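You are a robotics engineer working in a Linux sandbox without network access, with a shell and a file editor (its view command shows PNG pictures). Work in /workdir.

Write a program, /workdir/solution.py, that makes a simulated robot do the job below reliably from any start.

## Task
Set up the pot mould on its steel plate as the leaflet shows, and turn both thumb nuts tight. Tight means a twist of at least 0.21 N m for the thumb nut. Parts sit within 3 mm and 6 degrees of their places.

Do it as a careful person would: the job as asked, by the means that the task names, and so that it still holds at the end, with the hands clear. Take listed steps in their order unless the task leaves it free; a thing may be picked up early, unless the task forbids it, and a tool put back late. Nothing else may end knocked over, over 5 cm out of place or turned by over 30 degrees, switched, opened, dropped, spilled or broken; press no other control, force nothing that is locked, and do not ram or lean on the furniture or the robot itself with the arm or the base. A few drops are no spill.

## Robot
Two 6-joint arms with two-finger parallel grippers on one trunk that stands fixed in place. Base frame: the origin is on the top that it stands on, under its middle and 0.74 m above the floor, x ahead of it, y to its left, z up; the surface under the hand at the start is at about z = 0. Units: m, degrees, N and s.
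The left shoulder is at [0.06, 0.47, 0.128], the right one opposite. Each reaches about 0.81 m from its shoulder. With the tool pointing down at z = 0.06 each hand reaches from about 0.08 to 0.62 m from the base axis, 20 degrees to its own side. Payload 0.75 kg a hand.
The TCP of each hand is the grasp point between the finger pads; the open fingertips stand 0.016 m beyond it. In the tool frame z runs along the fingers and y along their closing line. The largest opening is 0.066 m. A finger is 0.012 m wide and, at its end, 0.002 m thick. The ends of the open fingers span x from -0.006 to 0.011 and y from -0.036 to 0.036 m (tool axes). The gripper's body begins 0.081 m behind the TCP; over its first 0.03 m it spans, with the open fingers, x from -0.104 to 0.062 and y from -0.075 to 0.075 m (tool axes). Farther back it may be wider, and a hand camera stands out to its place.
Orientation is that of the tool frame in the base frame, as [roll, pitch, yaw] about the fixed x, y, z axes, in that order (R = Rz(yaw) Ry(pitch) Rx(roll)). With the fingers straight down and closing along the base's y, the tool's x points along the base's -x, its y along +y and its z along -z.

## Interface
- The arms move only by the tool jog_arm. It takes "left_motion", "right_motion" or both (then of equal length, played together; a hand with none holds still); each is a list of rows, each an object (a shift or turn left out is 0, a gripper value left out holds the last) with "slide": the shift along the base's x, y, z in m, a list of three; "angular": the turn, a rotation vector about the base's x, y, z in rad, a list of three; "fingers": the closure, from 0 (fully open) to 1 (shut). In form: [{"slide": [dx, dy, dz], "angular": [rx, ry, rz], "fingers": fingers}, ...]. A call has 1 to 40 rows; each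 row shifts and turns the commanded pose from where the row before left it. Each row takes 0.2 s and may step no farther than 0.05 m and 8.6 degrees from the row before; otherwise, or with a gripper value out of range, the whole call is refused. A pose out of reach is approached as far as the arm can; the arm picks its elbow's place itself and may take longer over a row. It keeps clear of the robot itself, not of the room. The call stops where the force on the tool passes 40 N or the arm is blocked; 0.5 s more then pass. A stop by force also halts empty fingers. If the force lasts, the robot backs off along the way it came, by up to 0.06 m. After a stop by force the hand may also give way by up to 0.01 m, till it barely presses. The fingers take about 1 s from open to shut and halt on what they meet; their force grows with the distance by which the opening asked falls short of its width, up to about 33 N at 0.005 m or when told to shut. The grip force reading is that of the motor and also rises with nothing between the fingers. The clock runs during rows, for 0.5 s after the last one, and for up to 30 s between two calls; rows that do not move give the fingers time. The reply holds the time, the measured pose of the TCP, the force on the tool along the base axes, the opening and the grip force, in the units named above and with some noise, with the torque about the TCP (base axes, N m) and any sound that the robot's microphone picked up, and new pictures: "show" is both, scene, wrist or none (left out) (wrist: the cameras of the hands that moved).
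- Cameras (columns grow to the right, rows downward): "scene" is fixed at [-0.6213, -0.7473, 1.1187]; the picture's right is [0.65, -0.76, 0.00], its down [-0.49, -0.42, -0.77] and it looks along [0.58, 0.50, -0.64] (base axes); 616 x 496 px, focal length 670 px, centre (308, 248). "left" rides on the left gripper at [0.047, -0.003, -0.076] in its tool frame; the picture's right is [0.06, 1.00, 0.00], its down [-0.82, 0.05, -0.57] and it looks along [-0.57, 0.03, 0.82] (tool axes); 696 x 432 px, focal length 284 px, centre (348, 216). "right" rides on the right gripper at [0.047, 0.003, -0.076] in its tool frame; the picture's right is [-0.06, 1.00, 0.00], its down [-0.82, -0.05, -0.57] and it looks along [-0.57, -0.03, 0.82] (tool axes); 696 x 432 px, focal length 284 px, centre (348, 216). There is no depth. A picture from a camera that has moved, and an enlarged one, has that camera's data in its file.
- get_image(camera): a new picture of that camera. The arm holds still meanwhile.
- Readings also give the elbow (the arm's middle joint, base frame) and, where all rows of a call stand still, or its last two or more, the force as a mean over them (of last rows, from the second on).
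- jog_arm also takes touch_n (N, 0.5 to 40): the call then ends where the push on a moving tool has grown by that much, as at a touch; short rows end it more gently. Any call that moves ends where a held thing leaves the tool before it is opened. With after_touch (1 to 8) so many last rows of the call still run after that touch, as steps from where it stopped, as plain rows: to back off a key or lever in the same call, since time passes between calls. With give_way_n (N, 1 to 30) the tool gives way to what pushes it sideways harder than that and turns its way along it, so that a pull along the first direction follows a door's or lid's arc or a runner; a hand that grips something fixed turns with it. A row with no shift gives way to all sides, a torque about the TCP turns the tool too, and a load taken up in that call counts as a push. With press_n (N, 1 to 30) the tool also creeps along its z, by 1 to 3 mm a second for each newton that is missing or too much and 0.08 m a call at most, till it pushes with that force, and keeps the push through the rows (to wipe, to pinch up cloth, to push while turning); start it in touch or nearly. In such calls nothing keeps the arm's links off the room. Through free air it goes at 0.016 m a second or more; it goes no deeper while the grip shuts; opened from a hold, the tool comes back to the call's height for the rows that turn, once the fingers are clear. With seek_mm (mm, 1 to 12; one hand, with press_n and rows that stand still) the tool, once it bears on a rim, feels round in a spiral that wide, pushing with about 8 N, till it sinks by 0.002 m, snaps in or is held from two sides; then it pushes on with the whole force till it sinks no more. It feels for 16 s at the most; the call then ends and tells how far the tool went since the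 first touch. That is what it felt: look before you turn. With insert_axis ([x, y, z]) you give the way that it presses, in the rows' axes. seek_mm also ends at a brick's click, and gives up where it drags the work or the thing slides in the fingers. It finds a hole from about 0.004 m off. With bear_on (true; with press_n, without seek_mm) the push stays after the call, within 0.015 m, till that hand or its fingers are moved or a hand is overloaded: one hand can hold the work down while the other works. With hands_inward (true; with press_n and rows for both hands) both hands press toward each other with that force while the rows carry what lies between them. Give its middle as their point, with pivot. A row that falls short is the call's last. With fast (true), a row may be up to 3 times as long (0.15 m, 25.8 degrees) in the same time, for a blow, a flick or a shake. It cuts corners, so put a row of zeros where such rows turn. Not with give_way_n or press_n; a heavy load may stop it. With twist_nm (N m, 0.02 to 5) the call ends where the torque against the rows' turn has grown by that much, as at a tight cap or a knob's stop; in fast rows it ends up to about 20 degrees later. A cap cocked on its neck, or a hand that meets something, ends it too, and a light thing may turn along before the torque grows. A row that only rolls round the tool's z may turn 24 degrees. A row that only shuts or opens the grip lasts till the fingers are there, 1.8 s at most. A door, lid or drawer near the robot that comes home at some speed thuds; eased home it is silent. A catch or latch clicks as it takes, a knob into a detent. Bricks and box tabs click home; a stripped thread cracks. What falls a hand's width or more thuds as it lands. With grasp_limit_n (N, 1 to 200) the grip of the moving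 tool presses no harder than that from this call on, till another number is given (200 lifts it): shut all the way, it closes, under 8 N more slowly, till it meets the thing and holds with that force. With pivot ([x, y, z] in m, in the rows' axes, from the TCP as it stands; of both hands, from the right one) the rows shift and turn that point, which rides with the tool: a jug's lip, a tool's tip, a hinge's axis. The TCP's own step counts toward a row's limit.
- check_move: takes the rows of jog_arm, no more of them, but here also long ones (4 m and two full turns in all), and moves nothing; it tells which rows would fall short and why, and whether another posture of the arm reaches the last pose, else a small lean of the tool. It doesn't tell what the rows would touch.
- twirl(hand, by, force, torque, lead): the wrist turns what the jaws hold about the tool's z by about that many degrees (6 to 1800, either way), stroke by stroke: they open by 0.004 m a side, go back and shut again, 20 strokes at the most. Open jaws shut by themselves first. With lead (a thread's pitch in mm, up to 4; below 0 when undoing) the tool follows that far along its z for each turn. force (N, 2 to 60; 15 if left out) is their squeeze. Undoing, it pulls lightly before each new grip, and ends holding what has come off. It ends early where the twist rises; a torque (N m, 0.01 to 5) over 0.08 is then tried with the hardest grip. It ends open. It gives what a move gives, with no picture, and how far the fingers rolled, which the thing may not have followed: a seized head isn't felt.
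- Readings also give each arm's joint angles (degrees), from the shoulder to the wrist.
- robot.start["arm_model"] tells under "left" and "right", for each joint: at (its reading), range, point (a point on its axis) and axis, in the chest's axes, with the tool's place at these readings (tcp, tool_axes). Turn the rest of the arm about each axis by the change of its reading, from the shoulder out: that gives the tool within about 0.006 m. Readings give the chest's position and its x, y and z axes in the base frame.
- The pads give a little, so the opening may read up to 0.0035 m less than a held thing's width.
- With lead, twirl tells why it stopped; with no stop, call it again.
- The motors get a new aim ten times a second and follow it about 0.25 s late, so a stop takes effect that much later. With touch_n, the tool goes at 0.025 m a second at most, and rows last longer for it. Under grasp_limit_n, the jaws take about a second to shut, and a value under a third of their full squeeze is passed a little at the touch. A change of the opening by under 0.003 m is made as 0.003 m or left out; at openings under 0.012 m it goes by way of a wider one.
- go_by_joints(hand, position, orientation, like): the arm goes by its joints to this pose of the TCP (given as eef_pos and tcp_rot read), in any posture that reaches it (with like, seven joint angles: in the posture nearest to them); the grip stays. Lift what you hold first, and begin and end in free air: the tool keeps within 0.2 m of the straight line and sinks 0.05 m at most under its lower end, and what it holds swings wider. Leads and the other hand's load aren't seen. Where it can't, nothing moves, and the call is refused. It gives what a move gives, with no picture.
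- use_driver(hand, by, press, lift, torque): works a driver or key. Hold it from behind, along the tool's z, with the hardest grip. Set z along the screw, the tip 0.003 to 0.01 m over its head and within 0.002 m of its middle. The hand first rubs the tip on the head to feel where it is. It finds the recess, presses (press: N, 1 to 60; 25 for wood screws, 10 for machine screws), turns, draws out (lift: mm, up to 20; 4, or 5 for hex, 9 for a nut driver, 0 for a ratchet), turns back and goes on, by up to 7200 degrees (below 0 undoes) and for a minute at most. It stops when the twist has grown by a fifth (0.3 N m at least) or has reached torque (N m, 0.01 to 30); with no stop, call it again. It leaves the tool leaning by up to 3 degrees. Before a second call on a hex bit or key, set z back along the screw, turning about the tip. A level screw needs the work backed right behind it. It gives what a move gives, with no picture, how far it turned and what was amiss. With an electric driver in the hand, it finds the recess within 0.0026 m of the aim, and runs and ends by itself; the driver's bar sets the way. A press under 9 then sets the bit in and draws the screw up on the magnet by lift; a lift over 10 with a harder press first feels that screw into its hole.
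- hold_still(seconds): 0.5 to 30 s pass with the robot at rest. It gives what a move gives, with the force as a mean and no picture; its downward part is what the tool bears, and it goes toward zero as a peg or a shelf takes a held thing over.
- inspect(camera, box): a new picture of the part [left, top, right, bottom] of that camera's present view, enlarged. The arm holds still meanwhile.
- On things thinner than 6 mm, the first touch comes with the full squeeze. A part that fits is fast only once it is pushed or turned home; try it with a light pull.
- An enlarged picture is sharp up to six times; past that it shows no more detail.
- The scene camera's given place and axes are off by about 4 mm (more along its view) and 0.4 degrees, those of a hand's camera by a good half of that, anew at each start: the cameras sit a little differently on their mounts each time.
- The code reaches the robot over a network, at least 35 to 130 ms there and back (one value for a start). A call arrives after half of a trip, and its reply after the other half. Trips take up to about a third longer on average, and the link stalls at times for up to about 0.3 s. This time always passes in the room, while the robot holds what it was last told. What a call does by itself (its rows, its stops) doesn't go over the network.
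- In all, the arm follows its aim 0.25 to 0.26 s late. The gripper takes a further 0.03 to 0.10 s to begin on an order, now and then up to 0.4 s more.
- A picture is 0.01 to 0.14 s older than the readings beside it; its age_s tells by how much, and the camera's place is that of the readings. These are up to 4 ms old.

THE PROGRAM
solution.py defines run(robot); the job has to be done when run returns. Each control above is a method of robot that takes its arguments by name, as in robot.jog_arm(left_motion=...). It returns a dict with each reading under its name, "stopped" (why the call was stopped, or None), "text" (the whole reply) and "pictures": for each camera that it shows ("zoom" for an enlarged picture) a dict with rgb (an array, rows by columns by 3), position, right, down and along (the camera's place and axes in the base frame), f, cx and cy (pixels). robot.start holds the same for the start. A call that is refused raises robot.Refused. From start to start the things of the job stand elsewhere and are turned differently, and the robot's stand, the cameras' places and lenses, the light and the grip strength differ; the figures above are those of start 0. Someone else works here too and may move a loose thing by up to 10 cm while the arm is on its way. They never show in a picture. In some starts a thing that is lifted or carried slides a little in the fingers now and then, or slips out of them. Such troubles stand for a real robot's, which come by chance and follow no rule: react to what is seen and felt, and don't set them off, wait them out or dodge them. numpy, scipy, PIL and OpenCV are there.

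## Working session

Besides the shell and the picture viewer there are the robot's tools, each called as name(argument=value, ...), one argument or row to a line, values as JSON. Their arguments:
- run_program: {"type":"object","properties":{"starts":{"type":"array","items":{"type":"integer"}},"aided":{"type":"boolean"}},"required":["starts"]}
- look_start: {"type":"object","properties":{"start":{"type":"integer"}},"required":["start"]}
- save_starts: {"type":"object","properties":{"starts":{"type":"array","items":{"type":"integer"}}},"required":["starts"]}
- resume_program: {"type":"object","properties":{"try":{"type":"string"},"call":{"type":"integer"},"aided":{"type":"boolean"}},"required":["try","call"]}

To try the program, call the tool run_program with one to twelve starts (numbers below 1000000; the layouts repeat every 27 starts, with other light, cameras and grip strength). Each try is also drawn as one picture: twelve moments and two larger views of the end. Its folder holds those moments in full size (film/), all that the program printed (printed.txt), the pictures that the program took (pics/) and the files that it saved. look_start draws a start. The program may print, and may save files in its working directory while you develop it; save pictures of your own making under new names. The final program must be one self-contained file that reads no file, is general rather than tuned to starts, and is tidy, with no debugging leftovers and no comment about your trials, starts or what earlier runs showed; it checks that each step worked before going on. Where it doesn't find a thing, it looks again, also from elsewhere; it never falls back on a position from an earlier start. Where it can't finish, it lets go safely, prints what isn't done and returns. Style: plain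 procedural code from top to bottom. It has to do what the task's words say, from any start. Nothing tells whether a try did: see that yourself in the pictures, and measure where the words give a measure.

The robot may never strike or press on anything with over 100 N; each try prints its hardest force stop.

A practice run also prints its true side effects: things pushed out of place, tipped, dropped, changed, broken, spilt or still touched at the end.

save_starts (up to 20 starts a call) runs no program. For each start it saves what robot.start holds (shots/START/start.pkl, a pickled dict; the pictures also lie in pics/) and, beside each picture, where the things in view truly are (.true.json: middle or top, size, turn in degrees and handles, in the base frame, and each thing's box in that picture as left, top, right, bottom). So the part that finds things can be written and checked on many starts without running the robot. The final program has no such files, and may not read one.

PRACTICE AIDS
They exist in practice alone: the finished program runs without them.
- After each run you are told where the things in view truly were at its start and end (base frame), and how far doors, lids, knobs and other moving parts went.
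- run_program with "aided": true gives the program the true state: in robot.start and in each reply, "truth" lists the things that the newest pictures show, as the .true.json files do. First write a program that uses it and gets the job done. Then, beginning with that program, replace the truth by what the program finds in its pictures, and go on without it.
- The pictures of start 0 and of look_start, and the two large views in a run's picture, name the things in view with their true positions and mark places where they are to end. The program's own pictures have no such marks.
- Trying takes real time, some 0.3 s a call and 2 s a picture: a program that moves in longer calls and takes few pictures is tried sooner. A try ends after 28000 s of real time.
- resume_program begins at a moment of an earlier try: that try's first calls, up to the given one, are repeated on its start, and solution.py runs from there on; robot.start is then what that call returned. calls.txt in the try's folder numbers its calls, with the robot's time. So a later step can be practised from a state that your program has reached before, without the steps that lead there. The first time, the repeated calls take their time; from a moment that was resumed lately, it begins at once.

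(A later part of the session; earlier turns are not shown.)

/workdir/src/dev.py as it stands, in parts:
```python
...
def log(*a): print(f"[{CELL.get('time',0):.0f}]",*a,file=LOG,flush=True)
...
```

View /workdir/v/a.png

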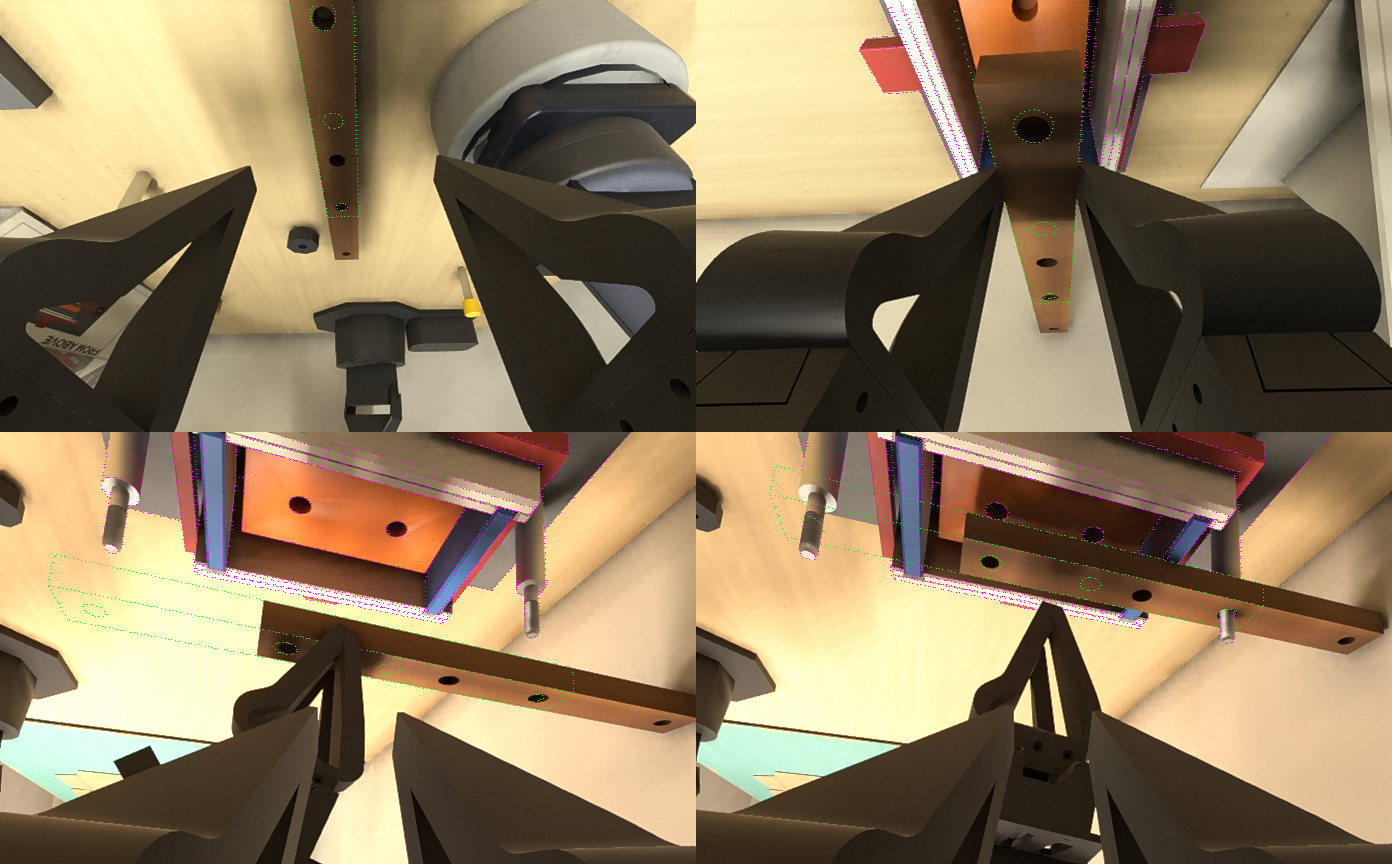

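```bash
cd /workdir && grep -vE "settle|try |likely" runs/031_start29/log.txt | awk -F'[][]' '$2>=470 && $2<=600' | cut -c1-200 | sed 's/hand.*\/ *[-0-9. ]*\[/[/' | head -24; echo; grep -E "PLAN|RESULT" runs/031_start47/log.txt | awk -F'[][]' '$2>=1200' | cut -c1-130
```

```text
[475]   work end wall   0.0   0.0   0.0 /  0.0   0.0  -0.0 [0.78 0.78] [0.9  0.99 0.69 0.49 0.68] [ 462.  719.  205.  186.  303. 1217.] ['  0.0  -0.1  -0.0 / 
k76 k77 [475]   line up   0.7   0.3   0.1 /  0.1  -0.2   0.2 miss 1.29
[478]   work end wall  -0.0   0.0  -0.0 /  0.0  -0.1  -0.0 [0.77 0.77] [0.89 0.96 0.74 0.51 0.66] [ 458.  716.  214.  192.  308. 1240.] ['  0.0  -0.0  -0.0 / 
k78 k79 [478]   dip end wall [2.8 2.8 2.3 2.3]   0.9   0.6  59.5 /  0.2  -0.4   0.1
[481]   work end wall   0.0   0.0   0.0 / -0.0   0.1   0.0 [0.76 0.76] [0.92 0.95 0.74 0.52 0.7 ] [ 446.  723.  221.  200.  305. 1267.] ['  0.1   0.1  -0.0 / 
k80 k81 [481]   dip end wall [10.5 10.5 10.4 10.4]  -0.3   0.4  51.6 /  0.0  -0.1   0.3
[483]    lower 23.4 lag -1.4   0.2   0.7  -0.6 /  0.0  -0.0   0.2 [5.2, -4.9, 5.6]
[484]    lower 18.9 lag -0.9   0.2   0.8  -0.6 /  0.1  -0.1   0.2 [3.2, -5.9, 5.4]
[485]    lower 14.4 lag -0.6   0.4   0.6   0.7 / -0.0  -0.2   0.1 [3.4, -4.7, 4.0]
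[486]    lower 9.9 lag -0.1   0.2   0.9   1.8 / -0.1  -0.2   0.0 [1.3, -1.4, 3.7]
[487]    lower 5.4 lag 0.4   0.0   0.7   3.0 / -0.3  -0.1   0.2 [1.6, -3.9, 4.8]
[488]    lower 0.9 lag 0.9   0.3   0.4   3.7 / -0.4  -0.0   0.2 [1.0, -1.9, 6.1]
[489]    lower -3.6 lag 1.4   0.4   0.6   3.9 / -0.3  -0.1   0.1 [1.2, -2.4, 6.5]
[490]   work end wall  -0.1   0.0  -0.0 /  0.0  -0.1  -0.0 [0.68 0.68] [0.92 0.95 0.69 0.38 0.74] [ 407.  717.  264.  161.  286. 1359.] [' -0.2   0.9   0.0 / 
k82 k83 [502]   work end wall   5.8   0.0   2.2 /  0.0  -0.4  -0.0 [0.64 0.82] [] [448.] []
[507]   work end wall   1.1   0.0   0.2 /  0.0   0.1  -0.0 [0.86 0.85] [] [428.] []
k86 k87 [507]   line up  -0.7  -1.5  -0.0 /  0.4   0.1   0.1 miss 0.69
[509]    lower -0.3 lag -0.2  -0.8   1.6   0.2 /  0.2  -0.3   0.0 [1.4, 1.3, 6.7]
[510]    lower -4.8 lag 0.2   0.2   0.1   4.1 / -0.2  -0.6   0.2 [-1.6, 3.8, 20.3]
[511]    lower -9.3 lag 0.7   1.1  -1.3   8.2 / -0.8  -1.1   0.4 [-4.5, 5.7, 29.7]
[512]   work end wall   0.4  -0.1   0.4 / -0.0  -0.8   0.0 [0.78 0.78] [] [424.] []
k88 k89 [512]   held at   0.7   2.5  -1.6 /  0.8   0.5   0.6
[519]   work end wall   0.4  -0.8   0.0 /  0.0  -0.0   0.0 [0.8  0.78] [] [420.] []
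k90 k91 [519]   RESULT end wall True True   1.6   2.7   0.0 / -0.0   0.0   0.6 TRUE end wall [0.258, 0.327, 0.031] yaw -113.0 tilt 0 [0.0, 0.062]

k212 k213 k214 k215 [1211]   RESULT pin True True   0.2  -0.0  -0.5 /  0.2   0.1   1.6 TRUE drain pin [0.504, -0.094, 0.074] yaw 1
[1211] PLAN nut right seated tilt 10 cost 0.2 [ 0.307  0.028 -0.   ] [ 0.367 -0.106  0.094]
k237 k238 k239 k240 [1302]   RESULT nut True True   0.0  -0.2  -0.0 /  0.0   0.0  -0.1 TRUE thumb nut [0.37, -0.102, 0.103] yaw -1
[1302] PLAN tighten right 0 65 395
[1709]   RESULT tighten 107.8  -0.1  85.9 /  0.0   0.0 145.9 TRUE thumb nut [0.37, -0.102, 0.095] yaw -166.0 tilt 0 [0.086, 0.104]
[1709] PLAN nut right seated tilt 36 cost 2.3 [ 0.295  0.158 -0.   ] [ 0.583 -0.095  0.094]
[1720] PLAN nut right seated tilt 36 cost 2.3 [0.293 0.156 0.   ] [ 0.583 -0.095  0.094]
k299 k300 k301 k302 [1799]   RESULT nut True True  -0.0  -0.2  -0.0 /  0.0   0.0  -0.4 TRUE thumb nut [0.586, -0.089, 0.103] yaw -
[1799] PLAN tighten right 36 180 255
[3111]   RESULT tighten -108.3   0.3  85.9 /  0.0   0.0  14.1 TRUE thumb nut [0.587, -0.088, 0.095] yaw -72.0 tilt 0 [0.086, 0.104
```

```bash
cd /workdir && sed -n 75,141p src/geom.py; cat t10.py; cat ed.py
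```

```text
def block(x0, x1, y0, y1, z0, z1, inset=0.0):
    def ring(z, d):
        return [(x0 + d, y0 + d, z), (x1 - d, y0 + d, z), (x1 - d, y1 - d, z), (x0 + d, y1 - d, z)]
    return solid(ring(z0, 0), ring(z1, inset))


def chamfered(x0, x1, y0, y1, z0, z1, chamfer):
    return [block(x0, x1, y0, y1, z0, z1 - chamfer), block(x0, x1, y0, y1, z1 - chamfer, z1, chamfer)]


def circle(x, radius, z, count, phase=0.0):
    a = np.arange(count) * 2 * np.pi / count + phase
    return np.c_[x + radius * np.cos(a), radius * np.sin(a), np.full(count, float(z))]


def inside(shape, points, margin=0.0):
    depth = points @ shape["planes"][:, :3].T + shape["planes"][:, 3]
    return (np.maximum.reduceat(depth, shape["firsts"], 1) < margin).any(1)


def skin_of(shape, solids, count=120):
    """Points spread evenly over the outer faces, and their normals, each as long as the area that it stands for."""
    facets, normals = (np.concatenate([s[key] for s in solids]) for key in ("facets", "normals"))
    areas = np.cumsum(np.linalg.norm(np.cross(facets[:, 1] - facets[:, 0], facets[:, 2] - facets[:, 0]), axis=1) / 2)
    which = np.searchsorted(areas, (np.arange(count) + 0.5) / count * areas[-1])
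    u = np.outer(np.arange(count) + 0.5, (0.7549, 0.5698)) % 1
    u = np.where(u.sum(1, keepdims=True) > 1, 1 - u, u)
    points = np.einsum("nk,nki->ni", np.c_[u, 1 - u.sum(1)], facets[which])
    outer = ~inside(shape, points + 0.1 * MM * normals[which])
    return points[outer], normals[which][outer] * areas[-1] / count


def make_shape(solids, rods=(), rings=(), lines=(), pitch=1.5, painted=slice(None)):
    """A shape: its solids, and points with tangents along its creases, rims and drawn lines.

    A rod is (x, radius, z0, z1), a ring (x, radius, z), both upright on the x axis.
    painted picks the solids that have the thing's colour."""
    solids = list(solids) + [solid(circle(x, r, z0, 10), circle(x, r, z1, 10), True) for x, r, z0, z1 in rods]
    shape = {"planes": np.concatenate([s["planes"] for s in solids]),
             "firsts": np.cumsum([0] + [len(s["planes"]) for s in solids[:-1]]),
             "corners": np.concatenate([s["corners"] for s in solids]),
             "rods": np.array(rods, float).reshape(-1, 4) * MM}
    shape["skin"], shape["faces"] = skin_of(shape, solids[painted])
    points, tangents = [np.zeros((0, 3))], [np.zeros((0, 3))]
    around = circle(0, 0.05 * MM, 0, 32, 0.05)
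    segments = [(a, b, True) for s in solids for a, b in s["edges"]]
    for a, b, crease in segments + [(np.array(a) * MM, np.array(b) * MM, False) for a, b in lines]:
        length = np.linalg.norm(b - a)
        count = int(length / (pitch * MM) + 0.6)
        along = (b - a) / length
        p = a + np.outer((np.arange(count) + 0.5) / max(count, 1), b - a)
        if crease and count:
            across = np.linalg.svd(along[None])[2][1:]
            filled = inside(shape, (p[:, None] + around[:, :2] @ across).reshape(-1, 3)).reshape(count, -1).sum(1)
            p = p[(abs(filled - 16) > 1) & (filled < 31)]
        points.append(p)
        tangents.append(np.tile(along, (len(p), 1)))
    for x, radius, z in rings:
        count = int(np.clip(radius * 5, 16, 48))
        points.append(circle(x, radius, z, count) * MM)
        tangents.append(circle(0, 1, 0, count, np.pi / 2))
    points, tangents = np.concatenate(points), np.concatenate(tangents)
    once = np.sort(np.unique(np.round(points / MM + 0.013, 1), axis=0, return_index=True)[1])
    shape["points"], shape["tangents"] = points[once], tangents[once]
    low, high = shape["corners"].min(0), shape["corners"].max(0)
    shape["middle"], shape["radius"] = (low + high) / 2, np.linalg.norm(high - low) / 2
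    return shape
import dv; dv.use('shapes','kin','arm','room','plan','see','find')
from dv import *
import time
dv.log=print
KIND={'mould plate':'plate','mould core':'core','clamp bar':'bar','drain pin':'pin','thumb nut':'nut','pin holder':'holder'}
def setup(s):
    st=pickle.load(open(f'shots/{s}/start.pkl','rb')); THINGS.clear(); CELL['fixtures']=node(pose(),FIXTURES); CELL['floor']=0
    for h in('left','right'): ARMS[h]=new_arm(h,st)
    for t in json.load(open(f'shots/{s}/pics/000_scene.true.json'))['things']:
        k=KIND.get(t['name'],t['name']); T=flat(*t['centre'][:2],t['yaw'])
        if k=='long wall': T=T@pose((0,.002,0))
        THINGS.append(dict(node(T,SHAPES[k]),kind=k))
        if k=='leaflet': CELL['back limit']=t['centre'][0]+.0965
    return st
def seats(k):
    if k=='core': return [[flat(0,0,y,.01) for y in(0,180)]]
    if k=='long wall': return [[spin('z',y)@flat(0,-.0465,0,.01) for y in(0,180)]]*2
    if k=='end wall': return [[flat(x,0,y,.01) for x in(-.066,.066) for y in(90,270)]]*2
    if k=='collar': return [[flat(0,0,y,.039) for y in(0,180)]]
    if k=='bar': return [[flat(0,0,y,.072) for y in(0,180)]]
    if k=='pin': return [[flat(x,0,y,.041) for x in(-.026,.026) for y in range(0,360,30)]]*2
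    if k=='nut': return [[flat(x,0,y,.086) for x in(-.108,.108) for y in range(0,360,45)]]*2
if __name__=='__main__':
  for s in map(int,sys.argv[1:]):
    setup(s); plate=[t for t in THINGS if t['kind']=='plate'][0]; out=[]; t0=time.time()
    for k in('core','long wall','end wall','collar','bar','pin','nut'):
        todo=[t for t in THINGS if t['kind']==k]; S=[plate['T']@x for x in seats(k)[0]]
        while todo:
            P=[(plan_move(t,S),i) for i,t in enumerate(todo)]; P=[p for p in P if p[0]]
            if not P: out.append(k+':NONE'); break
            p,i=min(P,key=lambda x:x[0]['cost']); t=todo[i]
            out.append(f"{k[:2]}{'' if p['seated'] else '~'}:{p['side'][0]}{180-lean_of(p['T']):.0f}/{p['cost']:.1f}"+(f"@{abs(carry(p['T'],PAD)[0]*1e3):.0f}" if abs(carry(p['T'],PAD)[0])>.02 else '')); t['T']=p['end']
            if p['seated']: todo.pop(i); S=[x for x in S if np.linalg.norm(x[:3,3]-p['end'][:3,3])>.01]
            if len(out)>20: break
    print(s,f'{time.time()-t0:.0f}s',' '.join(out),flush=True)
def sub(f,a,b,n=1):
    f='/workdir/src/'+f; s=open(f).read(); assert s.count(a)>=1,(f,a); open(f,'w').write(s.replace(a,b) if n==0 else s.replace(a,b,n))
def redef(f,name,text):
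    "replace a top-level def"
    import re
    f='/workdir/src/'+f; s=open(f).read(); a=s.index(f'def {name}('); m=re.search(r'\n\n\n(?=\S)',s[a:]); b=a+m.start() if m else len(s.rstrip('\n'))
    open(f,'w').write(s[:a]+text.strip('\n')+s[b:] if text.strip() else s[:a].rstrip('\n')+s[b:])
```

```bash
cd /workdir && python3 - <<'P'
import glob,re,numpy as np
out=[]
for f in sorted(glob.glob('/workdir/runs/0[23]*/log.txt')):
    for l in open(f):
        m=re.search(r'  look long wall +-?\d.*\[(.*?)\] \[',l)
        if m:
            v=list(map(float,m[1].split()))
            if len(v)==2: out.append((round(v[0]-v[1],2),v[0]))
out.sort(key=lambda x:abs(x[0])); print(len(out),out[:14]); print([o for o in out if o[0]<0])
P
grep -h "MOVED" -A2 runs/031_start34/log.txt | cut -c1-140 | head -8; grep -h "SURVEY.*long wall" runs/031_start34/log.txt
```

```text
62 [(0.13, 0.81), (0.24, 0.76), (0.24, 0.74), (0.25, 0.73), (0.25, 0.75), (0.27, 0.71), (0.29, 0.7), (0.29, 0.75), (0.31, 0.82), (0.31, 0.9), (0.32, 0.81), (0.32, 0.86), (0.33, 0.88), (0.33, 0.69)]
[(-0.35, 0.53), (-0.37, 0.6), (-0.38, 0.53), (-0.4, 0.52), (-0.41, 0.52), (-0.44, 0.48)]
k31 [188] MOVED long wall -0.40361491228080504 20.456179378775808
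k32 [188] CK 95
[201]    likely long wall [47.7 51.5 16.9 17.7  9.5  9.  17.2  6.9  5.4 14.4  5.9  5. ] [0.49 0.53 0.82 0.68 1.37 1.43 0.55 1.23 0.63 1.34 0
--
k33 [214] MOVED long wall -0.5359435837811516 18.663375112760043
k34 [214] CK 104
[226]    likely long wall [45.7 38.4 16.1 18.9 14.3 20.4 11.7 10.  14.6  6.1 11.3  4.9] [0.49 0.4  0.61 1.13 0.47 1.02 0.19 1.24 0.28 0.61 0
[96] SURVEY 3 long wall 259.5 242.8   0.0 / -0.0  -0.0  72.8
[96] SURVEY 3 long wall 131.8 240.7   0.0 /  0.0  -0.0 -76.7
[201] SURVEY 1 long wall 130.4 240.6   0.0 /  0.0  -0.0 -76.6
[226] SURVEY 1 long wall 132.4 250.9   0.0 /  0.0  -0.0 -76.3
```

```bash
cd /workdir; ls; wc -l src/*.py; cat build.sh; cat src/head.py src/geom.py
```

```text
__pycache__
build.sh
caldims.py
cols.pkl
cols2.pkl
cols3.pkl
dims.pkl
dv.py
ed.py
hands.pkl
lg.sh
mont.py
pics
poses.pkl
runs
shots
solution.py
src
src_bak1
src_bak2
src_bak3
start0
t1.py
t10.py
t11.py
t12.py
t13.py
t14.py
t15.py
t16.py
t17.py
t18.py
t19.py
t2.py
t20.py
t21.py
t22.py
t23.py
t24.py
t25.py
t26.py
t27.py
t3.py
t4.py
t5.py
t6.py
t7.py
t8.py
t9.py
v
    19 src/aid.py
   180 src/arm.py
    46 src/dev.py
    34 src/dev0.py
    19 src/e1.py
    27 src/e10.py
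    20 src/e11.py
    21 src/e12.py
    31 src/e13.py
    26 src/e14.py
    17 src/e2.py
    31 src/e3.py
    22 src/e4.py
    32 src/e5.py
     6 src/e6.py
    33 src/e7.py
    21 src/e8.py
     9 src/e9.py
   232 src/find.py
   195 src/fit.py
   141 src/geom.py
    11 src/head.py
   451 src/job.py
    36 src/kin.py
   168 src/plan.py
   165 src/room.py
   212 src/see.py
    89 src/shapes.py
    84 src/survey.py
  2378 total
#!/bin/bash
# build.sh dev|final|eN [runs/NNN_startS call]
cd /workdir/src
ALL="head.py geom.py fit.py shapes.py kin.py arm.py room.py plan.py see.py find.py survey.py job.py"
case $1 in
 dev) cat $ALL dev.py > ../solution.py;;
 final) python3 - $ALL > ../solution.py <<'P'
import sys
print("\n\n\n".join("".join(l for l in open(f) if not l.rstrip().endswith("#DEV")).strip("\n") for f in sys.argv[1:]))
P
 ;;
 *) cat $ALL dev.py $1.py > ../solution.py;;
esac
[ -n "$2" ] && echo "RESUME=('$2',$3)" >> ../solution.py
python3 -m py_compile ../solution.py
import itertools

import cv2
import numpy as np
from scipy.linalg import block_diag
from scipy.optimize import least_squares
from scipy.spatial import ConvexHull
from scipy.spatial.transform import Rotation

MM = 0.001

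# ---------------------------------------------------------------- poses

def pose(p=(0, 0, 0), R=None):
    T = np.eye(4)
    T[:3, 3] = p
    if R is not None:
        T[:3, :3] = R
    return T


def turn(vector):
    return Rotation.from_rotvec(vector).as_matrix()


def spin(axis, degrees):
    """The pose that turns about the x, y or z axis."""
    return pose(R=turn(np.eye(3)["xyz".index(axis)] * np.radians(degrees)))


def flat(x, y, yaw, z=0.0):
    return pose((x, y, z)) @ spin("z", yaw)


def inv(T):
    return pose(-T[:3, :3].T @ T[:3, 3], T[:3, :3].T)


def carry(T, points):
    return np.asarray(points) @ T[:3, :3].T + T[:3, 3]


def carry_all(poses, points):
    return points @ poses[:, :3, :3].transpose(0, 2, 1) + poses[:, None, :3, 3]


def gap(A, B):
    """Shift and rotation vector that lead from pose A to pose B."""
    return np.r_[B[:3, 3] - A[:3, 3], Rotation.from_matrix(B[:3, :3] @ A[:3, :3].T).as_rotvec()]


def nudged(T, d):
    return pose(T[:3, 3] + d[:3], turn(d[3:]) @ T[:3, :3])


def lifted(T, height):
    return pose(T[:3, 3] + (0, 0, height), T[:3, :3])


def yaw_of(T):
    return np.degrees(np.arctan2(T[1, 0], T[0, 0]))


def lean_of(T):
    return np.degrees(np.arccos(np.clip(T[2, 2], -1, 1)))


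def spread(mm, degrees):
    """Six standard deviations, from one or three values each for the shift and the turn."""
    return np.r_[np.ones(3) * mm * MM, np.radians(np.ones(3) * degrees)]


# ---------------------------------------------------------------- shapes (given in mm)

def solid(lower, upper, round_sided=False):
    """The convex solid between two polygons."""
    lower, upper = np.array(lower, float) * MM, np.array(upper, float) * MM
    corners = np.r_[lower, upper]
    hull = ConvexHull(corners)
    planes = hull.equations[np.unique(hull.equations.round(6), axis=0, return_index=True)[1]]
    edges = [(a, b) for ring in (lower, upper) for a, b in zip(ring, np.roll(ring, 1, 0))]
    return {"corners": corners, "planes": planes, "edges": [] if round_sided else edges + list(zip(lower, upper)),
            "facets": corners[hull.simplices], "normals": hull.equations[:, :3]}


def block(x0, x1, y0, y1, z0, z1, inset=0.0):
    def ring(z, d):
        return [(x0 + d, y0 + d, z), (x1 - d, y0 + d, z), (x1 - d, y1 - d, z), (x0 + d, y1 - d, z)]
    return solid(ring(z0, 0), ring(z1, inset))


def chamfered(x0, x1, y0, y1, z0, z1, chamfer):
    return [block(x0, x1, y0, y1, z0, z1 - chamfer), block(x0, x1, y0, y1, z1 - chamfer, z1, chamfer)]


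def circle(x, radius, z, count, phase=0.0):
    a = np.arange(count) * 2 * np.pi / count + phase
    return np.c_[x + radius * np.cos(a), radius * np.sin(a), np.full(count, float(z))]


def inside(shape, points, margin=0.0):
    depth = points @ shape["planes"][:, :3].T + shape["planes"][:, 3]
    return (np.maximum.reduceat(depth, shape["firsts"], 1) < margin).any(1)


def skin_of(shape, solids, count=120):
    """Points spread evenly over the outer faces, and their normals, each as long as the area that it stands for."""
    facets, normals = (np.concatenate([s[key] for s in solids]) for key in ("facets", "normals"))
    areas = np.cumsum(np.linalg.norm(np.cross(facets[:, 1] - facets[:, 0], facets[:, 2] - facets[:, 0]), axis=1) / 2)
    which = np.searchsorted(areas, (np.arange(count) + 0.5) / count * areas[-1])
    u = np.outer(np.arange(count) + 0.5, (0.7549, 0.5698)) % 1
    u = np.where(u.sum(1, keepdims=True) > 1, 1 - u, u)
    points = np.einsum("nk,nki->ni", np.c_[u, 1 - u.sum(1)], facets[which])
    outer = ~inside(shape, points + 0.1 * MM * normals[which])
    return points[outer], normals[which][outer] * areas[-1] / count


def make_shape(solids, rods=(), rings=(), lines=(), pitch=1.5, painted=slice(None)):
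    """A shape: its solids, and points with tangents along its creases, rims and drawn lines.

    A rod is (x, radius, z0, z1), a ring (x, radius, z), both upright on the x axis.
    painted picks the solids that have the thing's colour."""
    solids = list(solids) + [solid(circle(x, r, z0, 10), circle(x, r, z1, 10), True) for x, r, z0, z1 in rods]
    shape = {"planes": np.concatenate([s["planes"] for s in solids]),
             "firsts": np.cumsum([0] + [len(s["planes"]) for s in solids[:-1]]),
             "corners": np.concatenate([s["corners"] for s in solids]),
             "rods": np.array(rods, float).reshape(-1, 4) * MM}
    shape["skin"], shape["faces"] = skin_of(shape, solids[painted])
    points, tangents = [np.zeros((0, 3))], [np.zeros((0, 3))]
    around = circle(0, 0.05 * MM, 0, 32, 0.05)
    segments = [(a, b, True) for s in solids for a, b in s["edges"]]
    for a, b, crease in segments + [(np.array(a) * MM, np.array(b) * MM, False) for a, b in lines]:
        length = np.linalg.norm(b - a)
        count = int(length / (pitch * MM) + 0.6)
        along = (b - a) / length
        p = a + np.outer((np.arange(count) + 0.5) / max(count, 1), b - a)
        if crease and count:
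            across = np.linalg.svd(along[None])[2][1:]
            filled = inside(shape, (p[:, None] + around[:, :2] @ across).reshape(-1, 3)).reshape(count, -1).sum(1)
            p = p[(abs(filled - 16) > 1) & (filled < 31)]
        points.append(p)
        tangents.append(np.tile(along, (len(p), 1)))
    for x, radius, z in rings:
        count = int(np.clip(radius * 5, 16, 48))
        points.append(circle(x, radius, z, count) * MM)
        tangents.append(circle(0, 1, 0, count, np.pi / 2))
    points, tangents = np.concatenate(points), np.concatenate(tangents)
    once = np.sort(np.unique(np.round(points / MM + 0.013, 1), axis=0, return_index=True)[1])
    shape["points"], shape["tangents"] = points[once], tangents[once]
    low, high = shape["corners"].min(0), shape["corners"].max(0)
    shape["middle"], shape["radius"] = (low + high) / 2, np.linalg.norm(high - low) / 2
    return shape
```

```bash
cd /workdir; cat src/job.py
```

```text
# ---------------------------------------------------------------- moving one part

TIPS = np.array([(-8, 0, 16), (12, 0, 16)]) * MM
# The height over the plate's foot at which each kind first meets the mould on its way down.
ENTRY = {"core": 0.022, "long wall": 0.016, "end wall": 0.072, "collar": 0.072, "bar": 0.102, "pin": 0.086, "nut": 0.102}
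# How nearly (mm) each kind has to be lined up for that, along and across itself.
AIM = {"core": (1, 1), "long wall": (0.7, 0.6), "end wall": (1, 0.4), "collar": (0.8, 0.8), "bar": (0.6, 0.6),
       "pin": (0.6, 0.6), "nut": (0.6, 0.6)}


def hang(thing, parent):
    thing["T"], thing["parent"] = (pose() if parent is None else inv(world(parent))) @ world(thing), parent


def foot_of(part):
    """The corners of the part's foot, in the frame that it hangs on."""
    x, y = 0.85 * part["shape"]["corners"][:, :2].max(0)
    return carry(part["T"], [(-x, -y, 0), (-x, y, 0), (x, -y, 0), (x, y, 0)])


def post_watcher(arm, part, end, rise, postures):
    """Bring the other hand to where it sees the part's end from the side and is clear of these postures of the arm."""
    watcher = other_arm(arm)
    low, high = part["shape"]["corners"].min(0), part["shape"]["corners"].max(0)
    points = carry(end, [(x, 0, z) for x in (low[0], 0, high[0]) for z in (rise - 0.02, rise, rise + 0.7 * high[2])])
    heading = outward(watcher, end[:3, 3])
    if high[0] > 0.03:
        askew = (heading - yaw_of(end)) % 180 - 90
        heading -= askew - np.clip(askew, -45, 45)
    planned = [body for q in postures for body in arm_bodies(arm, q)]
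    for _ in range(2):
        q = viewpoint(watcher, points, 0.27, 35, heading, standing() + planned + arm_bodies(arm))
        if q is not None and travel(watcher, q):
            return
        make_way(arm, arm_bodies(watcher))
    make_way(watcher, planned)


def take(arm, part, plan):
    """Grip the part and lift it. Tells whether the hand has it."""
    grip, planned_at = plan["T"], world(part)
    reach(arm, plan["up"][-1], FULL_OPENING)
    if not look_at_part(arm, part):
        part["T"] = None
    if not all_in_place(arm):
        return False
    change = gap(planned_at, world(part))
    if np.linalg.norm(change[:3]) > 0.006 or np.linalg.norm(change[3:]) > 0.1:
        return False
    goal = world(part) @ grip
    depth = min(corners_of(part)[:, 2].max() - carry(goal, TIPS)[:, 2].min(), 0.012 * len(plan["up"]) - 0.03)
    top = off_part(goal, 0.012 * (len(plan["up"]) - 1))
    set_fingers(arm, plan["opening"])
    there = (slide(arm, off_part(goal, depth + 0.016), learn=1.0) and settle(arm, off_part(goal, depth + 0.006), TIPS, gauge(goal, 1.2, 0.7))
             and dip(arm, goal))
    log("  at grip", there, fmt(gap(goal, arm["hand"]["T"])))  #DEV
    if there:
        set_fingers(arm, 0)
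    log("  gripped", arm["opening"], fmt(gap(goal, arm["hand"]["T"])))  #DEV
    if not there or abs(arm["opening"] - plan["width"] + 0.001) > 0.004:
        part["barred"] = part.get("barred", []) + [(arm["side"], plan["number"])]
        set_fingers(arm, plan["opening"])
        slide(arm, top)
        return False
    hang(part, arm["hand"])
    part["T"] = nudged(inv(grip), gap(inv(grip), part["T"]) * (1, 0, 1, 0, 1, 0))
    arm["held"] = part
    slide(arm, off_part(goal, 0.015), 0.004)
    slide(arm, top, learn=1.0)
    log("  lifted", arm["opening"], fmt(gap(top, arm["hand"]["T"])))  #DEV
    return True


def lower(arm, goal, beyond=0.0015):
    """Go down to the goal, or that far beyond it, till something holds the hand up."""
    start = aimed_pose(arm)
    way = gap(start, goal)
    z, lag = start[2, 3], arm["hand"]["T"][2, 3] - start[2, 3]
    while (left := arm["hand"]["T"][2, 3] - goal[2, 3]) > -beyond:
        z -= 0.0045
        aim = nudged(start, way * min((start[2, 3] - z) / np.clip(-way[2], 1e-4, 0.015), 1))
        aim[2, 3] = z
        went = dip(arm, aim)
        behind = arm["hand"]["T"][2, 3] - z
        log("   lower", f"{(z - goal[2, 3]) * 1e3:.1f} lag {lag * 1e3:.1f}", fmt(gap(aim, arm["hand"]["T"])), CELL["reply"][arm["side"] + "_wrist_force"])  #DEV
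        if not went or behind - lag > (0.004 if left < 0.004 else 0.006):
            break
        lag += np.clip(behind - lag, -0.001, 0.0005)


def let_go(arm, part, opening, rise):
    hang(part, None)
    arm["held"] = None
    start = aimed_pose(arm)
    set_fingers(arm, opening)
    slide(arm, off_part(start, 0.03), 0.004)
    slide(arm, off_part(start, rise), learn=1.0)


def look_in_hand(arm, part):
    """Measure the held part, which may have slid or swung between the pads."""
    doubt = spread((1, 0.05, 1), (0.003, 1, 0.1)) if "wall" in part["kind"] else spread(2, 2)
    slid = pose_grid(part["T"], PAD, ranged(8, 1), [0], ranged(10, 1), [0], ranged(14, 1), [0])
    return look_at_work(arm, part, (part["T"][None], doubt), (slid, doubt))


def place_for(part, plan):
    """Where the part is to go, by what was last seen of the mould."""
    places = seats_for(part["kind"]) if plan["seated"] else [plan["end"]]
    return min(places, key=lambda place: np.linalg.norm(gap(place, plan["end"])))


def line_up(arm, part, plan, height):
    """Hold the part this high over its place, by sight."""
    allowed = gauge(plan["end"], *AIM[part["kind"]]) if plan["seated"] else gauge(plan["end"], 2.5, 2.5)
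    goal = lifted(place_for(part, plan), height) @ inv(part["T"])
    slide(arm, lifted(goal, 0.01), learn=1.0)
    for attempt in range(4):
        settle(arm, goal, foot_of(part), allowed)
        look_in_hand(arm, part)
        goal = lifted(place_for(part, plan), height) @ inv(part["T"])
        miss = sideways_miss(arm, goal, foot_of(part), allowed)
        log("  line up", fmt(gap(pose(), inv(place_for(part, plan)) @ lifted(world(part), -height))), f"miss {miss:.2f}")  #DEV
        if miss < 1.2 + 0.3 * attempt:
            break


def enter(arm, part, mouth):
    """Dip the part, lined up, into its seat, whose mouth is at this height. Tells whether its whole foot went in."""
    depth = world(part)[2, 3] - mouth + 0.0048
    for step in (depth, 0.004):
        if not dip(arm, lifted(aimed_pose(arm), -step)):
            break
        look_in_hand(arm, part)
        depths = mouth - carry(arm["hand"]["T"], foot_of(part))[:, 2]
        log("  dip", part["kind"], (depths * 1e3).round(1), fmt(gap(pose(), inv(place_for(part, {"seated": True, "end": world(part)})) @ world(part))))  #DEV
        if depths.min() > 0.003:
            return True
        if np.ptp(depths) > 0.003:
            break
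    return False


def sits_at(part, place):
    """Whether the part has gone all the way down to this place."""
    off = inv(place) @ world(part)
    aside = np.linalg.norm((carry(off, part["shape"]["middle"]) - part["shape"]["middle"])[:2])
    if part["kind"] == "nut":
        return aside < 0.003 and off[2, 3] < 0.004 and lean_of(off) < 9
    corners = part["shape"]["corners"]
    return aside < 0.0035 and abs(carry(off, corners) - corners)[:, 2].max() < 0.0026 and lean_of(off) < 4


def levelled(part, place):
    """The part's pose with the height and lean of this place."""
    middle = part["shape"]["middle"]
    T = pose(carry(part["T"], middle), turn((0, 0, gap(place, part["T"])[5])) @ place[:3, :3]) @ pose(-middle)
    return lifted(T, place[2, 3] - T[2, 3])


def push_to_rim(arm, wall, place):
    """Move the long wall outward along the floor of the recess, so that the end walls find room."""
    for _ in range(4):
        inward = carry(inv(place) @ arm["hand"]["T"], foot_of(wall))[:, 1].mean()
        log("  inward", round(inward * 1e3, 1))  #DEV
        if inward < 0:
            break
        dip(arm, pose(-place[:3, 1] * 0.002) @ aimed_pose(arm))
        look_in_hand(arm, wall)
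    ease_off(arm)


def bring_down(arm, part, plan):
    """Lower the part to its place. An end wall slides down the last of its way, since a hand would tip the long walls."""
    height = 0.025 if plan["seated"] and part["kind"] == "end wall" else 0.0
    for _ in range(3):
        lower(arm, lifted(place_for(part, plan), height) @ inv(part["T"]), -0.002 if height else 0.0015)
        ease_off(arm)
        look_in_hand(arm, part)
        log("  held at", fmt(gap(pose(), inv(place_for(part, plan)) @ world(part))))  #DEV
        if world(part)[2, 3] < plan["end"][2, 3] + 1.4 * height + 0.004:
            break
    if plan["seated"] and part["kind"] == "long wall":
        push_to_rim(arm, part, place_for(part, plan))


def put(arm, part, plan):
    """Carry the part to the plan's end and set it there."""
    kind, posted = part["kind"], other_arm(arm)["aim"]
    rise = ENTRY[kind] - plan["end"][2, 3] if plan["seated"] else 0.0
    reach(arm, plan["down"][-1])
    if other_arm(arm)["aim"] is not posted:
        post_watcher(arm, part, plan["end"], rise, [plan["down"][0]])
    look_in_hand(arm, part)
    for _ in range(10):
        line_up(arm, part, plan, rise + 0.004)
        if not plan["seated"] or enter(arm, part, ENTRY[kind]):
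            break
        slide(arm, lifted(aimed_pose(arm), 0.02), 0.004)
        look_in_hand(arm, part)
    else:
        raise Failed(f"the {kind} doesn't go into its seat")
    bring_down(arm, part, plan)
    end = place_for(part, plan)
    let_go(arm, part, plan["free"], 0.012 * (len(plan["down"]) - 1))
    heights, near = np.arange(0, max(world(part)[2, 3] - end[2, 3], 0) / MM + 3), end[:3, 3]
    part["T"] = end if plan["seated"] else levelled(part, end)
    level = pose_grid(part["T"], near, ranged(2, 0.5), ranged(2, 0.5), [0], [0], [0], ranged(3, 1))
    askew = pose_grid(part["T"], near, ranged(2, 1), ranged(2, 1), heights, [0], [0], ranged(3, 1.5))
    seen = look_at_work(arm, part, (level, UPRIGHT_SPREAD if lean_of(end) < 1 else spread(2, 2)), (askew, spread(2, 2)))
    log("  RESULT", kind, seen, sits_at(part, end), fmt(gap(pose(), inv(end) @ part["T"])), spy(part, True))  #DEV
    if not seen:
        part["T"] = None
    elif sits_at(part, end) or not plan["seated"]:
        part["T"] = end if kind == "end wall" and plan["seated"] else levelled(part, end)
        hang(part, CELL["plate"] if plan["seated"] else None)


# ---------------------------------------------------------------- turning a nut

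NUT_SEAT, NUT_RISE, THREAD_PITCH = 0.086, 0.04, 0.00125
NUT_TWIST = 0.33


def hand_on_nut(nut, heading, tilt, height):
    middle = np.r_[world(nut)[:2, 3], height + (16 + 0.02 * abs(tilt)) * MM]
    return pose(middle) @ spin("z", heading) @ spin("y", tilt) @ spin("x", 180) @ pose((0, 0, -PAD[2]))


def plan_strokes(nut):
    """The hand, its tilt and the range of its headings for turning the nut."""
    bodies, gripper, options = standing(nut), gripper_balls(FULL_OPENING), []
    for side, tilt in itertools.product(ARMS, TILTS):
        sweep = []
        for heading in range(0, 720, 5):
            low, high = (reachable(side, hand_on_nut(nut, heading, tilt, NUT_SEAT + rise)) for rise in (0, NUT_RISE))
            usable = low is not None and high is not None and room_at(side, low, gripper, bodies) > 0.002
            if sweep and (not usable or abs(low - sweep[-1][1]).max() > 0.5):
                span = sweep[-1][0] - sweep[0][0]
                if span >= 50:
                    cost = (tilt / 25) ** 2 + 2 / (span // 45) + np.mean([strain(q) for _, q in sweep])
                    options.append((cost, side, tilt, sweep[0][0], sweep[-1][0]))
                sweep = []
            if usable:
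                sweep.append((heading, low))
    if not options:
        raise Failed("no hand can turn the nut")
    return min(options)[1:]


def look_at_nut(arm, nut):
    guesses = pose_grid(nut["T"], nut["T"][:3, 3], [0], [0], ranged(6, 1), [0], [0], ranged(21, 3))
    if not look_at_work(arm, nut, (guesses, spread((0.05, 0.05, 2), (0.003, 0.003, 4)))):
        nut.update(T=None, parent=None)
        raise Failed("a nut isn't on its stud")


def swing(arm, nut, tilt, start, stop, rise=0.0, **stops):
    """Lead the hand round the nut's axis from one heading to another, on the nut or this far over it."""
    height, shares = world(nut)[2, 3], np.linspace(0, 1, int(abs(stop - start) / 10) + 2)[1:]
    sink = THREAD_PITCH * max(start - stop, 0) / 360
    poses = [hand_on_nut(nut, start + (stop - start) * k, tilt, max(height - sink * k, NUT_SEAT) + rise) for k in shares]
    return move(arm, [joints_to(arm, T) for T in poses], 0.03 if rise else 0.012, 0.0, turning=bool(tilt or rise), **stops)


def grip_nut(arm, nut, heading, tilt):
    """Come down on the nut and grip it by two flats. Tells whether the fingers have it so."""
    goal = hand_on_nut(nut, heading, tilt, world(nut)[2, 3])
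    slide(arm, lifted(goal, 0.024), learn=1.0)
    if not settle(arm, lifted(goal, 0.014), TIPS, gauge(goal, 0.8, 1)) or not dip(arm, goal):
        return False
    if not tilt:
        arm["way"] = np.zeros(6)
        move(arm, [joints_to(arm, goal)], learn=0.0, turning=False)
    set_fingers(arm, 0)
    log("   nut gripped", arm["opening"], fmt(gap(goal, arm["hand"]["T"])))  #DEV
    return abs(arm["opening"] - GRIPS["nut"][0]["width"] + 0.0008) < 0.0012


def twist_home(arm, nut, tilt, heading, last, running):
    """Turn the nut in small steps while the wrist's twist grows. Gives the heading and whether it got tight."""
    width, twists = arm["opening"], [0]
    while heading - 2 >= last and len(twists) < 25:
        swing(arm, nut, tilt, heading, heading - 2)
        heading -= 2
        twists.append(-arm["twist"] - running)
        log("   twist", round(heading), round(twists[-1], 2), arm["opening"], fmt(gap(hand_on_nut(nut, heading, tilt, world(nut)[2, 3]), arm["hand"]["T"])))  #DEV
        if min(twists[-2:]) > NUT_TWIST or (arm["opening"] > width + 0.0004 and max(twists) > 0.8 * NUT_TWIST):
            return heading, True
    return heading, False


def tighten(nut):
    """Turn the nut down its stud, stroke by stroke, till the wrist feels it tight."""
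    side, tilt, last, first = plan_strokes(nut)
    log("PLAN tighten", side, tilt, last, first)  #DEV
    arm, running, near, tight, heading = ARMS[side], [0.1], False, False, first
    above = reachable(side, hand_on_nut(nut, first, tilt, NUT_SEAT + NUT_RISE))
    sweep = [reachable(side, hand_on_nut(nut, heading, tilt, NUT_SEAT)) for heading in range(last, first + 1, 5)]
    post_watcher(arm, nut, world(nut), 0, [above] + sweep[::5] + sweep[-1:])
    reach(arm, above, FULL_OPENING)
    for _ in range(12 + 3000 // (first - last - 25)):
        look_at_nut(arm, nut)
        height, start = world(nut)[2, 3], first - (first - yaw_of(world(nut)) - 22.5) % 45
        log("  nut at", round(height * 1e3, 1), round(yaw_of(world(nut))), spy(nut))  #DEV
        if tight and height < NUT_SEAT + 0.0012:
            nut["tight"] = True
            log("  RESULT tighten", fmt(gap(pose(), nut["T"])), spy(nut, True))  #DEV
            return
        swing(arm, nut, tilt, heading, start, NUT_SEAT + NUT_RISE - height)
        heading, tight = start, False
        if grip_nut(arm, nut, start, tilt):
            if near:
                heading, tight = twist_home(arm, nut, tilt, start, last, np.median(running))
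                near = heading - 2 < last and -arm["twist"] > np.median(running) + 0.1
            else:
                near = not swing(arm, nut, tilt, start, last, twist_nm=0.15)
                running += [-arm["twist"]] * (not near)
                heading = last + (yaw_of(arm["hand"]["T"]) - last + 10) % 360 - 10
                log("   stroke", round(start), round(heading), near, round(-arm["twist"], 2), arm["opening"], fmt(gap(hand_on_nut(nut, heading, tilt, height), arm["hand"]["T"])))  #DEV
        set_fingers(arm, FULL_OPENING)
        height = max(height - THREAD_PITCH * (start - heading) / 360, NUT_SEAT)
        nut["T"] = inv(CELL["plate"]["T"]) @ flat(*world(nut)[:2, 3], heading - 22.5, height)
        slide(arm, hand_on_nut(nut, heading, tilt, NUT_SEAT + NUT_RISE), 0.006)
    raise Failed("a nut doesn't come tight")


# ---------------------------------------------------------------- the job

ORDER = ("core", "long wall", "end wall", "collar", "bar", "pin", "nut")
SEATS = {"core": [flat(0, 0, yaw, 0.01) for yaw in (0, 180)],
         "long wall": [spin("z", yaw) @ flat(0, -0.0462, 0, 0.01) for yaw in (0, 180)],
         "collar": [flat(0, 0, yaw, 0.0395) for yaw in (0, 180)],
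         "bar": [flat(0, 0, yaw, 0.072) for yaw in (0, 180)],
         "pin": [flat(x, 0, yaw, 0.0435) for x in (-0.026, 0.026) for yaw in range(0, 360, 30)],
         "nut": [flat(x, 0, yaw, 0.094) for x in (-0.108, 0.108) for yaw in range(0, 360, 45)]}


def seated(kind):
    return [thing for thing in THINGS if thing["kind"] == kind and thing["parent"] is CELL["plate"]]


def groove_seats():
    """The end walls' places between the grooves of the long walls, as these stand."""
    grooves = np.array([sorted(carry(wall["T"], [(-0.066, 0.004, 0.04), (0.066, 0.004, 0.04)]).tolist())
                        for wall in seated("long wall")])
    return [flat(*(a + b)[:2] / 2, np.degrees(np.arctan2(*(b - a)[1::-1])) + yaw, 0.01)
            for a, b in zip(*grooves) for yaw in (0, 180)]


def seats_for(kind):
    """The free seats for this kind, in the base frame."""
    seats = groove_seats() if kind == "end wall" else SEATS[kind]
    return [CELL["plate"]["T"] @ seat for seat in seats
            if all(np.linalg.norm(gap(seat, thing["T"])[:2]) > 0.02 for thing in seated(kind))]


def install(parts):
    """Make the next move that brings one of these parts to its seat."""
    kind = parts[0]["kind"]
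    plans = [(plan_move(part, seats_for(kind)), part) for part in parts]
    plans = [(plan, part) for plan, part in plans if plan]
    if not plans:
        for part in parts:
            part["T"] = None
        raise Failed(f"no hand can bring the {kind} to its seat")
    plan, part = min(plans, key=lambda pair: pair[0]["cost"])
    arm = ARMS[plan["side"]]
    log("PLAN", kind, plan["side"], "seated" if plan["seated"] else "transfer", f"tilt {180 - lean_of(plan['T']):.0f} cost {plan['cost']:.1f}", world(part)[:3, 3].round(3), plan["end"][:3, 3].round(3))  #DEV
    rise = ENTRY[kind] - plan["end"][2, 3] if plan["seated"] else 0
    post_watcher(arm, part, plan["end"], rise, [plan[way][k] for way in ("up", "down") for k in (0, -1)])
    origin = world(part)
    if take(arm, part, plan):
        try:
            put(arm, part, plan)
        except Failed:
            if arm["held"]:
                back_out(arm)
                put(arm, part, dict(plan, end=origin, down=plan["up"], free=plan["opening"], seated=False))
            raise


def back_out(arm):
    """Take the hand straight up, with what it holds, over all the parts."""
    if not arm["held"]:
        set_fingers(arm, min(arm["opening"] + 0.008, FULL_OPENING))
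    lowest = corners_of(*arm["fingers"].values(), *[arm["held"]] * bool(arm["held"]))[:, 2].min()
    for rise in np.arange(OVER_PARTS - lowest, 0, -0.02):
        if reachable(arm["side"], off_part(aimed_pose(arm), rise)) is not None:
            slide(arm, off_part(aimed_pose(arm), rise), 0.005)
            break


def next_step():
    """Do the next thing that the job needs. Tells whether there was one."""
    if not all(known(thing) for thing in THINGS):
        survey()
    loose = [thing for kind in ORDER for thing in THINGS if thing["kind"] == kind and thing["parent"] is None]
    slack = [thing for thing in seated("nut") if not thing.get("tight")]
    if slack:
        tighten(slack[0])
    elif loose:
        install([thing for thing in loose if thing["kind"] == loose[0]["kind"]])
    return bool(slack or loose)


def assemble():
    setbacks = 0
    for _ in range(70):
        checkpoint()  #DEV
        try:
            if not next_step():
                return
        except Dropped as drop:
            arm = drop.args[0]
            log("DROP", arm["held"]["kind"], world(arm["held"])[:3, 3].round(3))  #DEV
            arm["held"].update(T=None, parent=None)
            arm["held"] = None
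            back_out(arm)
        except Failed as trouble:
            log("SETBACK", trouble)  #DEV
            setbacks += 1
            if setbacks > 2 or any(arm["held"] for arm in ARMS.values()):
                raise
            for arm in ARMS.values():
                back_out(arm)
    raise Failed("the parts don't stay in their seats")


def run(robot):
    start = robot.start
    THINGS[:] = [dict(node(None, SHAPES[kind]), kind=kind) for kind in KINDS]
    CELL.update({"robot": robot, "fixtures": node(pose(), FIXTURES), "plate": THINGS[0], "sightings": [],
                 "floor": OVER_ALL, "back limit": 0.9})
    ARMS.update({side: new_arm(side, start) for side in SHOULDER})
    cameras = {"scene": node(camera_pose(start["pictures"]["scene"])), **{side: ARMS[side]["camera"] for side in ARMS}}
    CELL["lenses"] = {name: make_view(start["pictures"][name], cameras[name]) for name in cameras}
    try:
        views = first_look()
        for arm in ARMS.values():
            make_way(other_arm(arm), arm_bodies(arm))
            views += calibrate(arm)
        log("calibrated", CELL["misfit"], CELL["plate"]["T"][:3, 3].round(4), yaw_of(CELL["plate"]["T"]), [np.degrees(a["errors"][:6]).round(1) for a in ARMS.values()])  #DEV
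        fit_thing(views, THINGS[1], 24, loose=True)
        CELL["back limit"] = corners_of(THINGS[1])[:, 0].max()
        del views
        survey(3)
        assemble()
    except Failed as trouble:
        print("Not done:", trouble)
        log("FAILED", trouble)  #DEV
```

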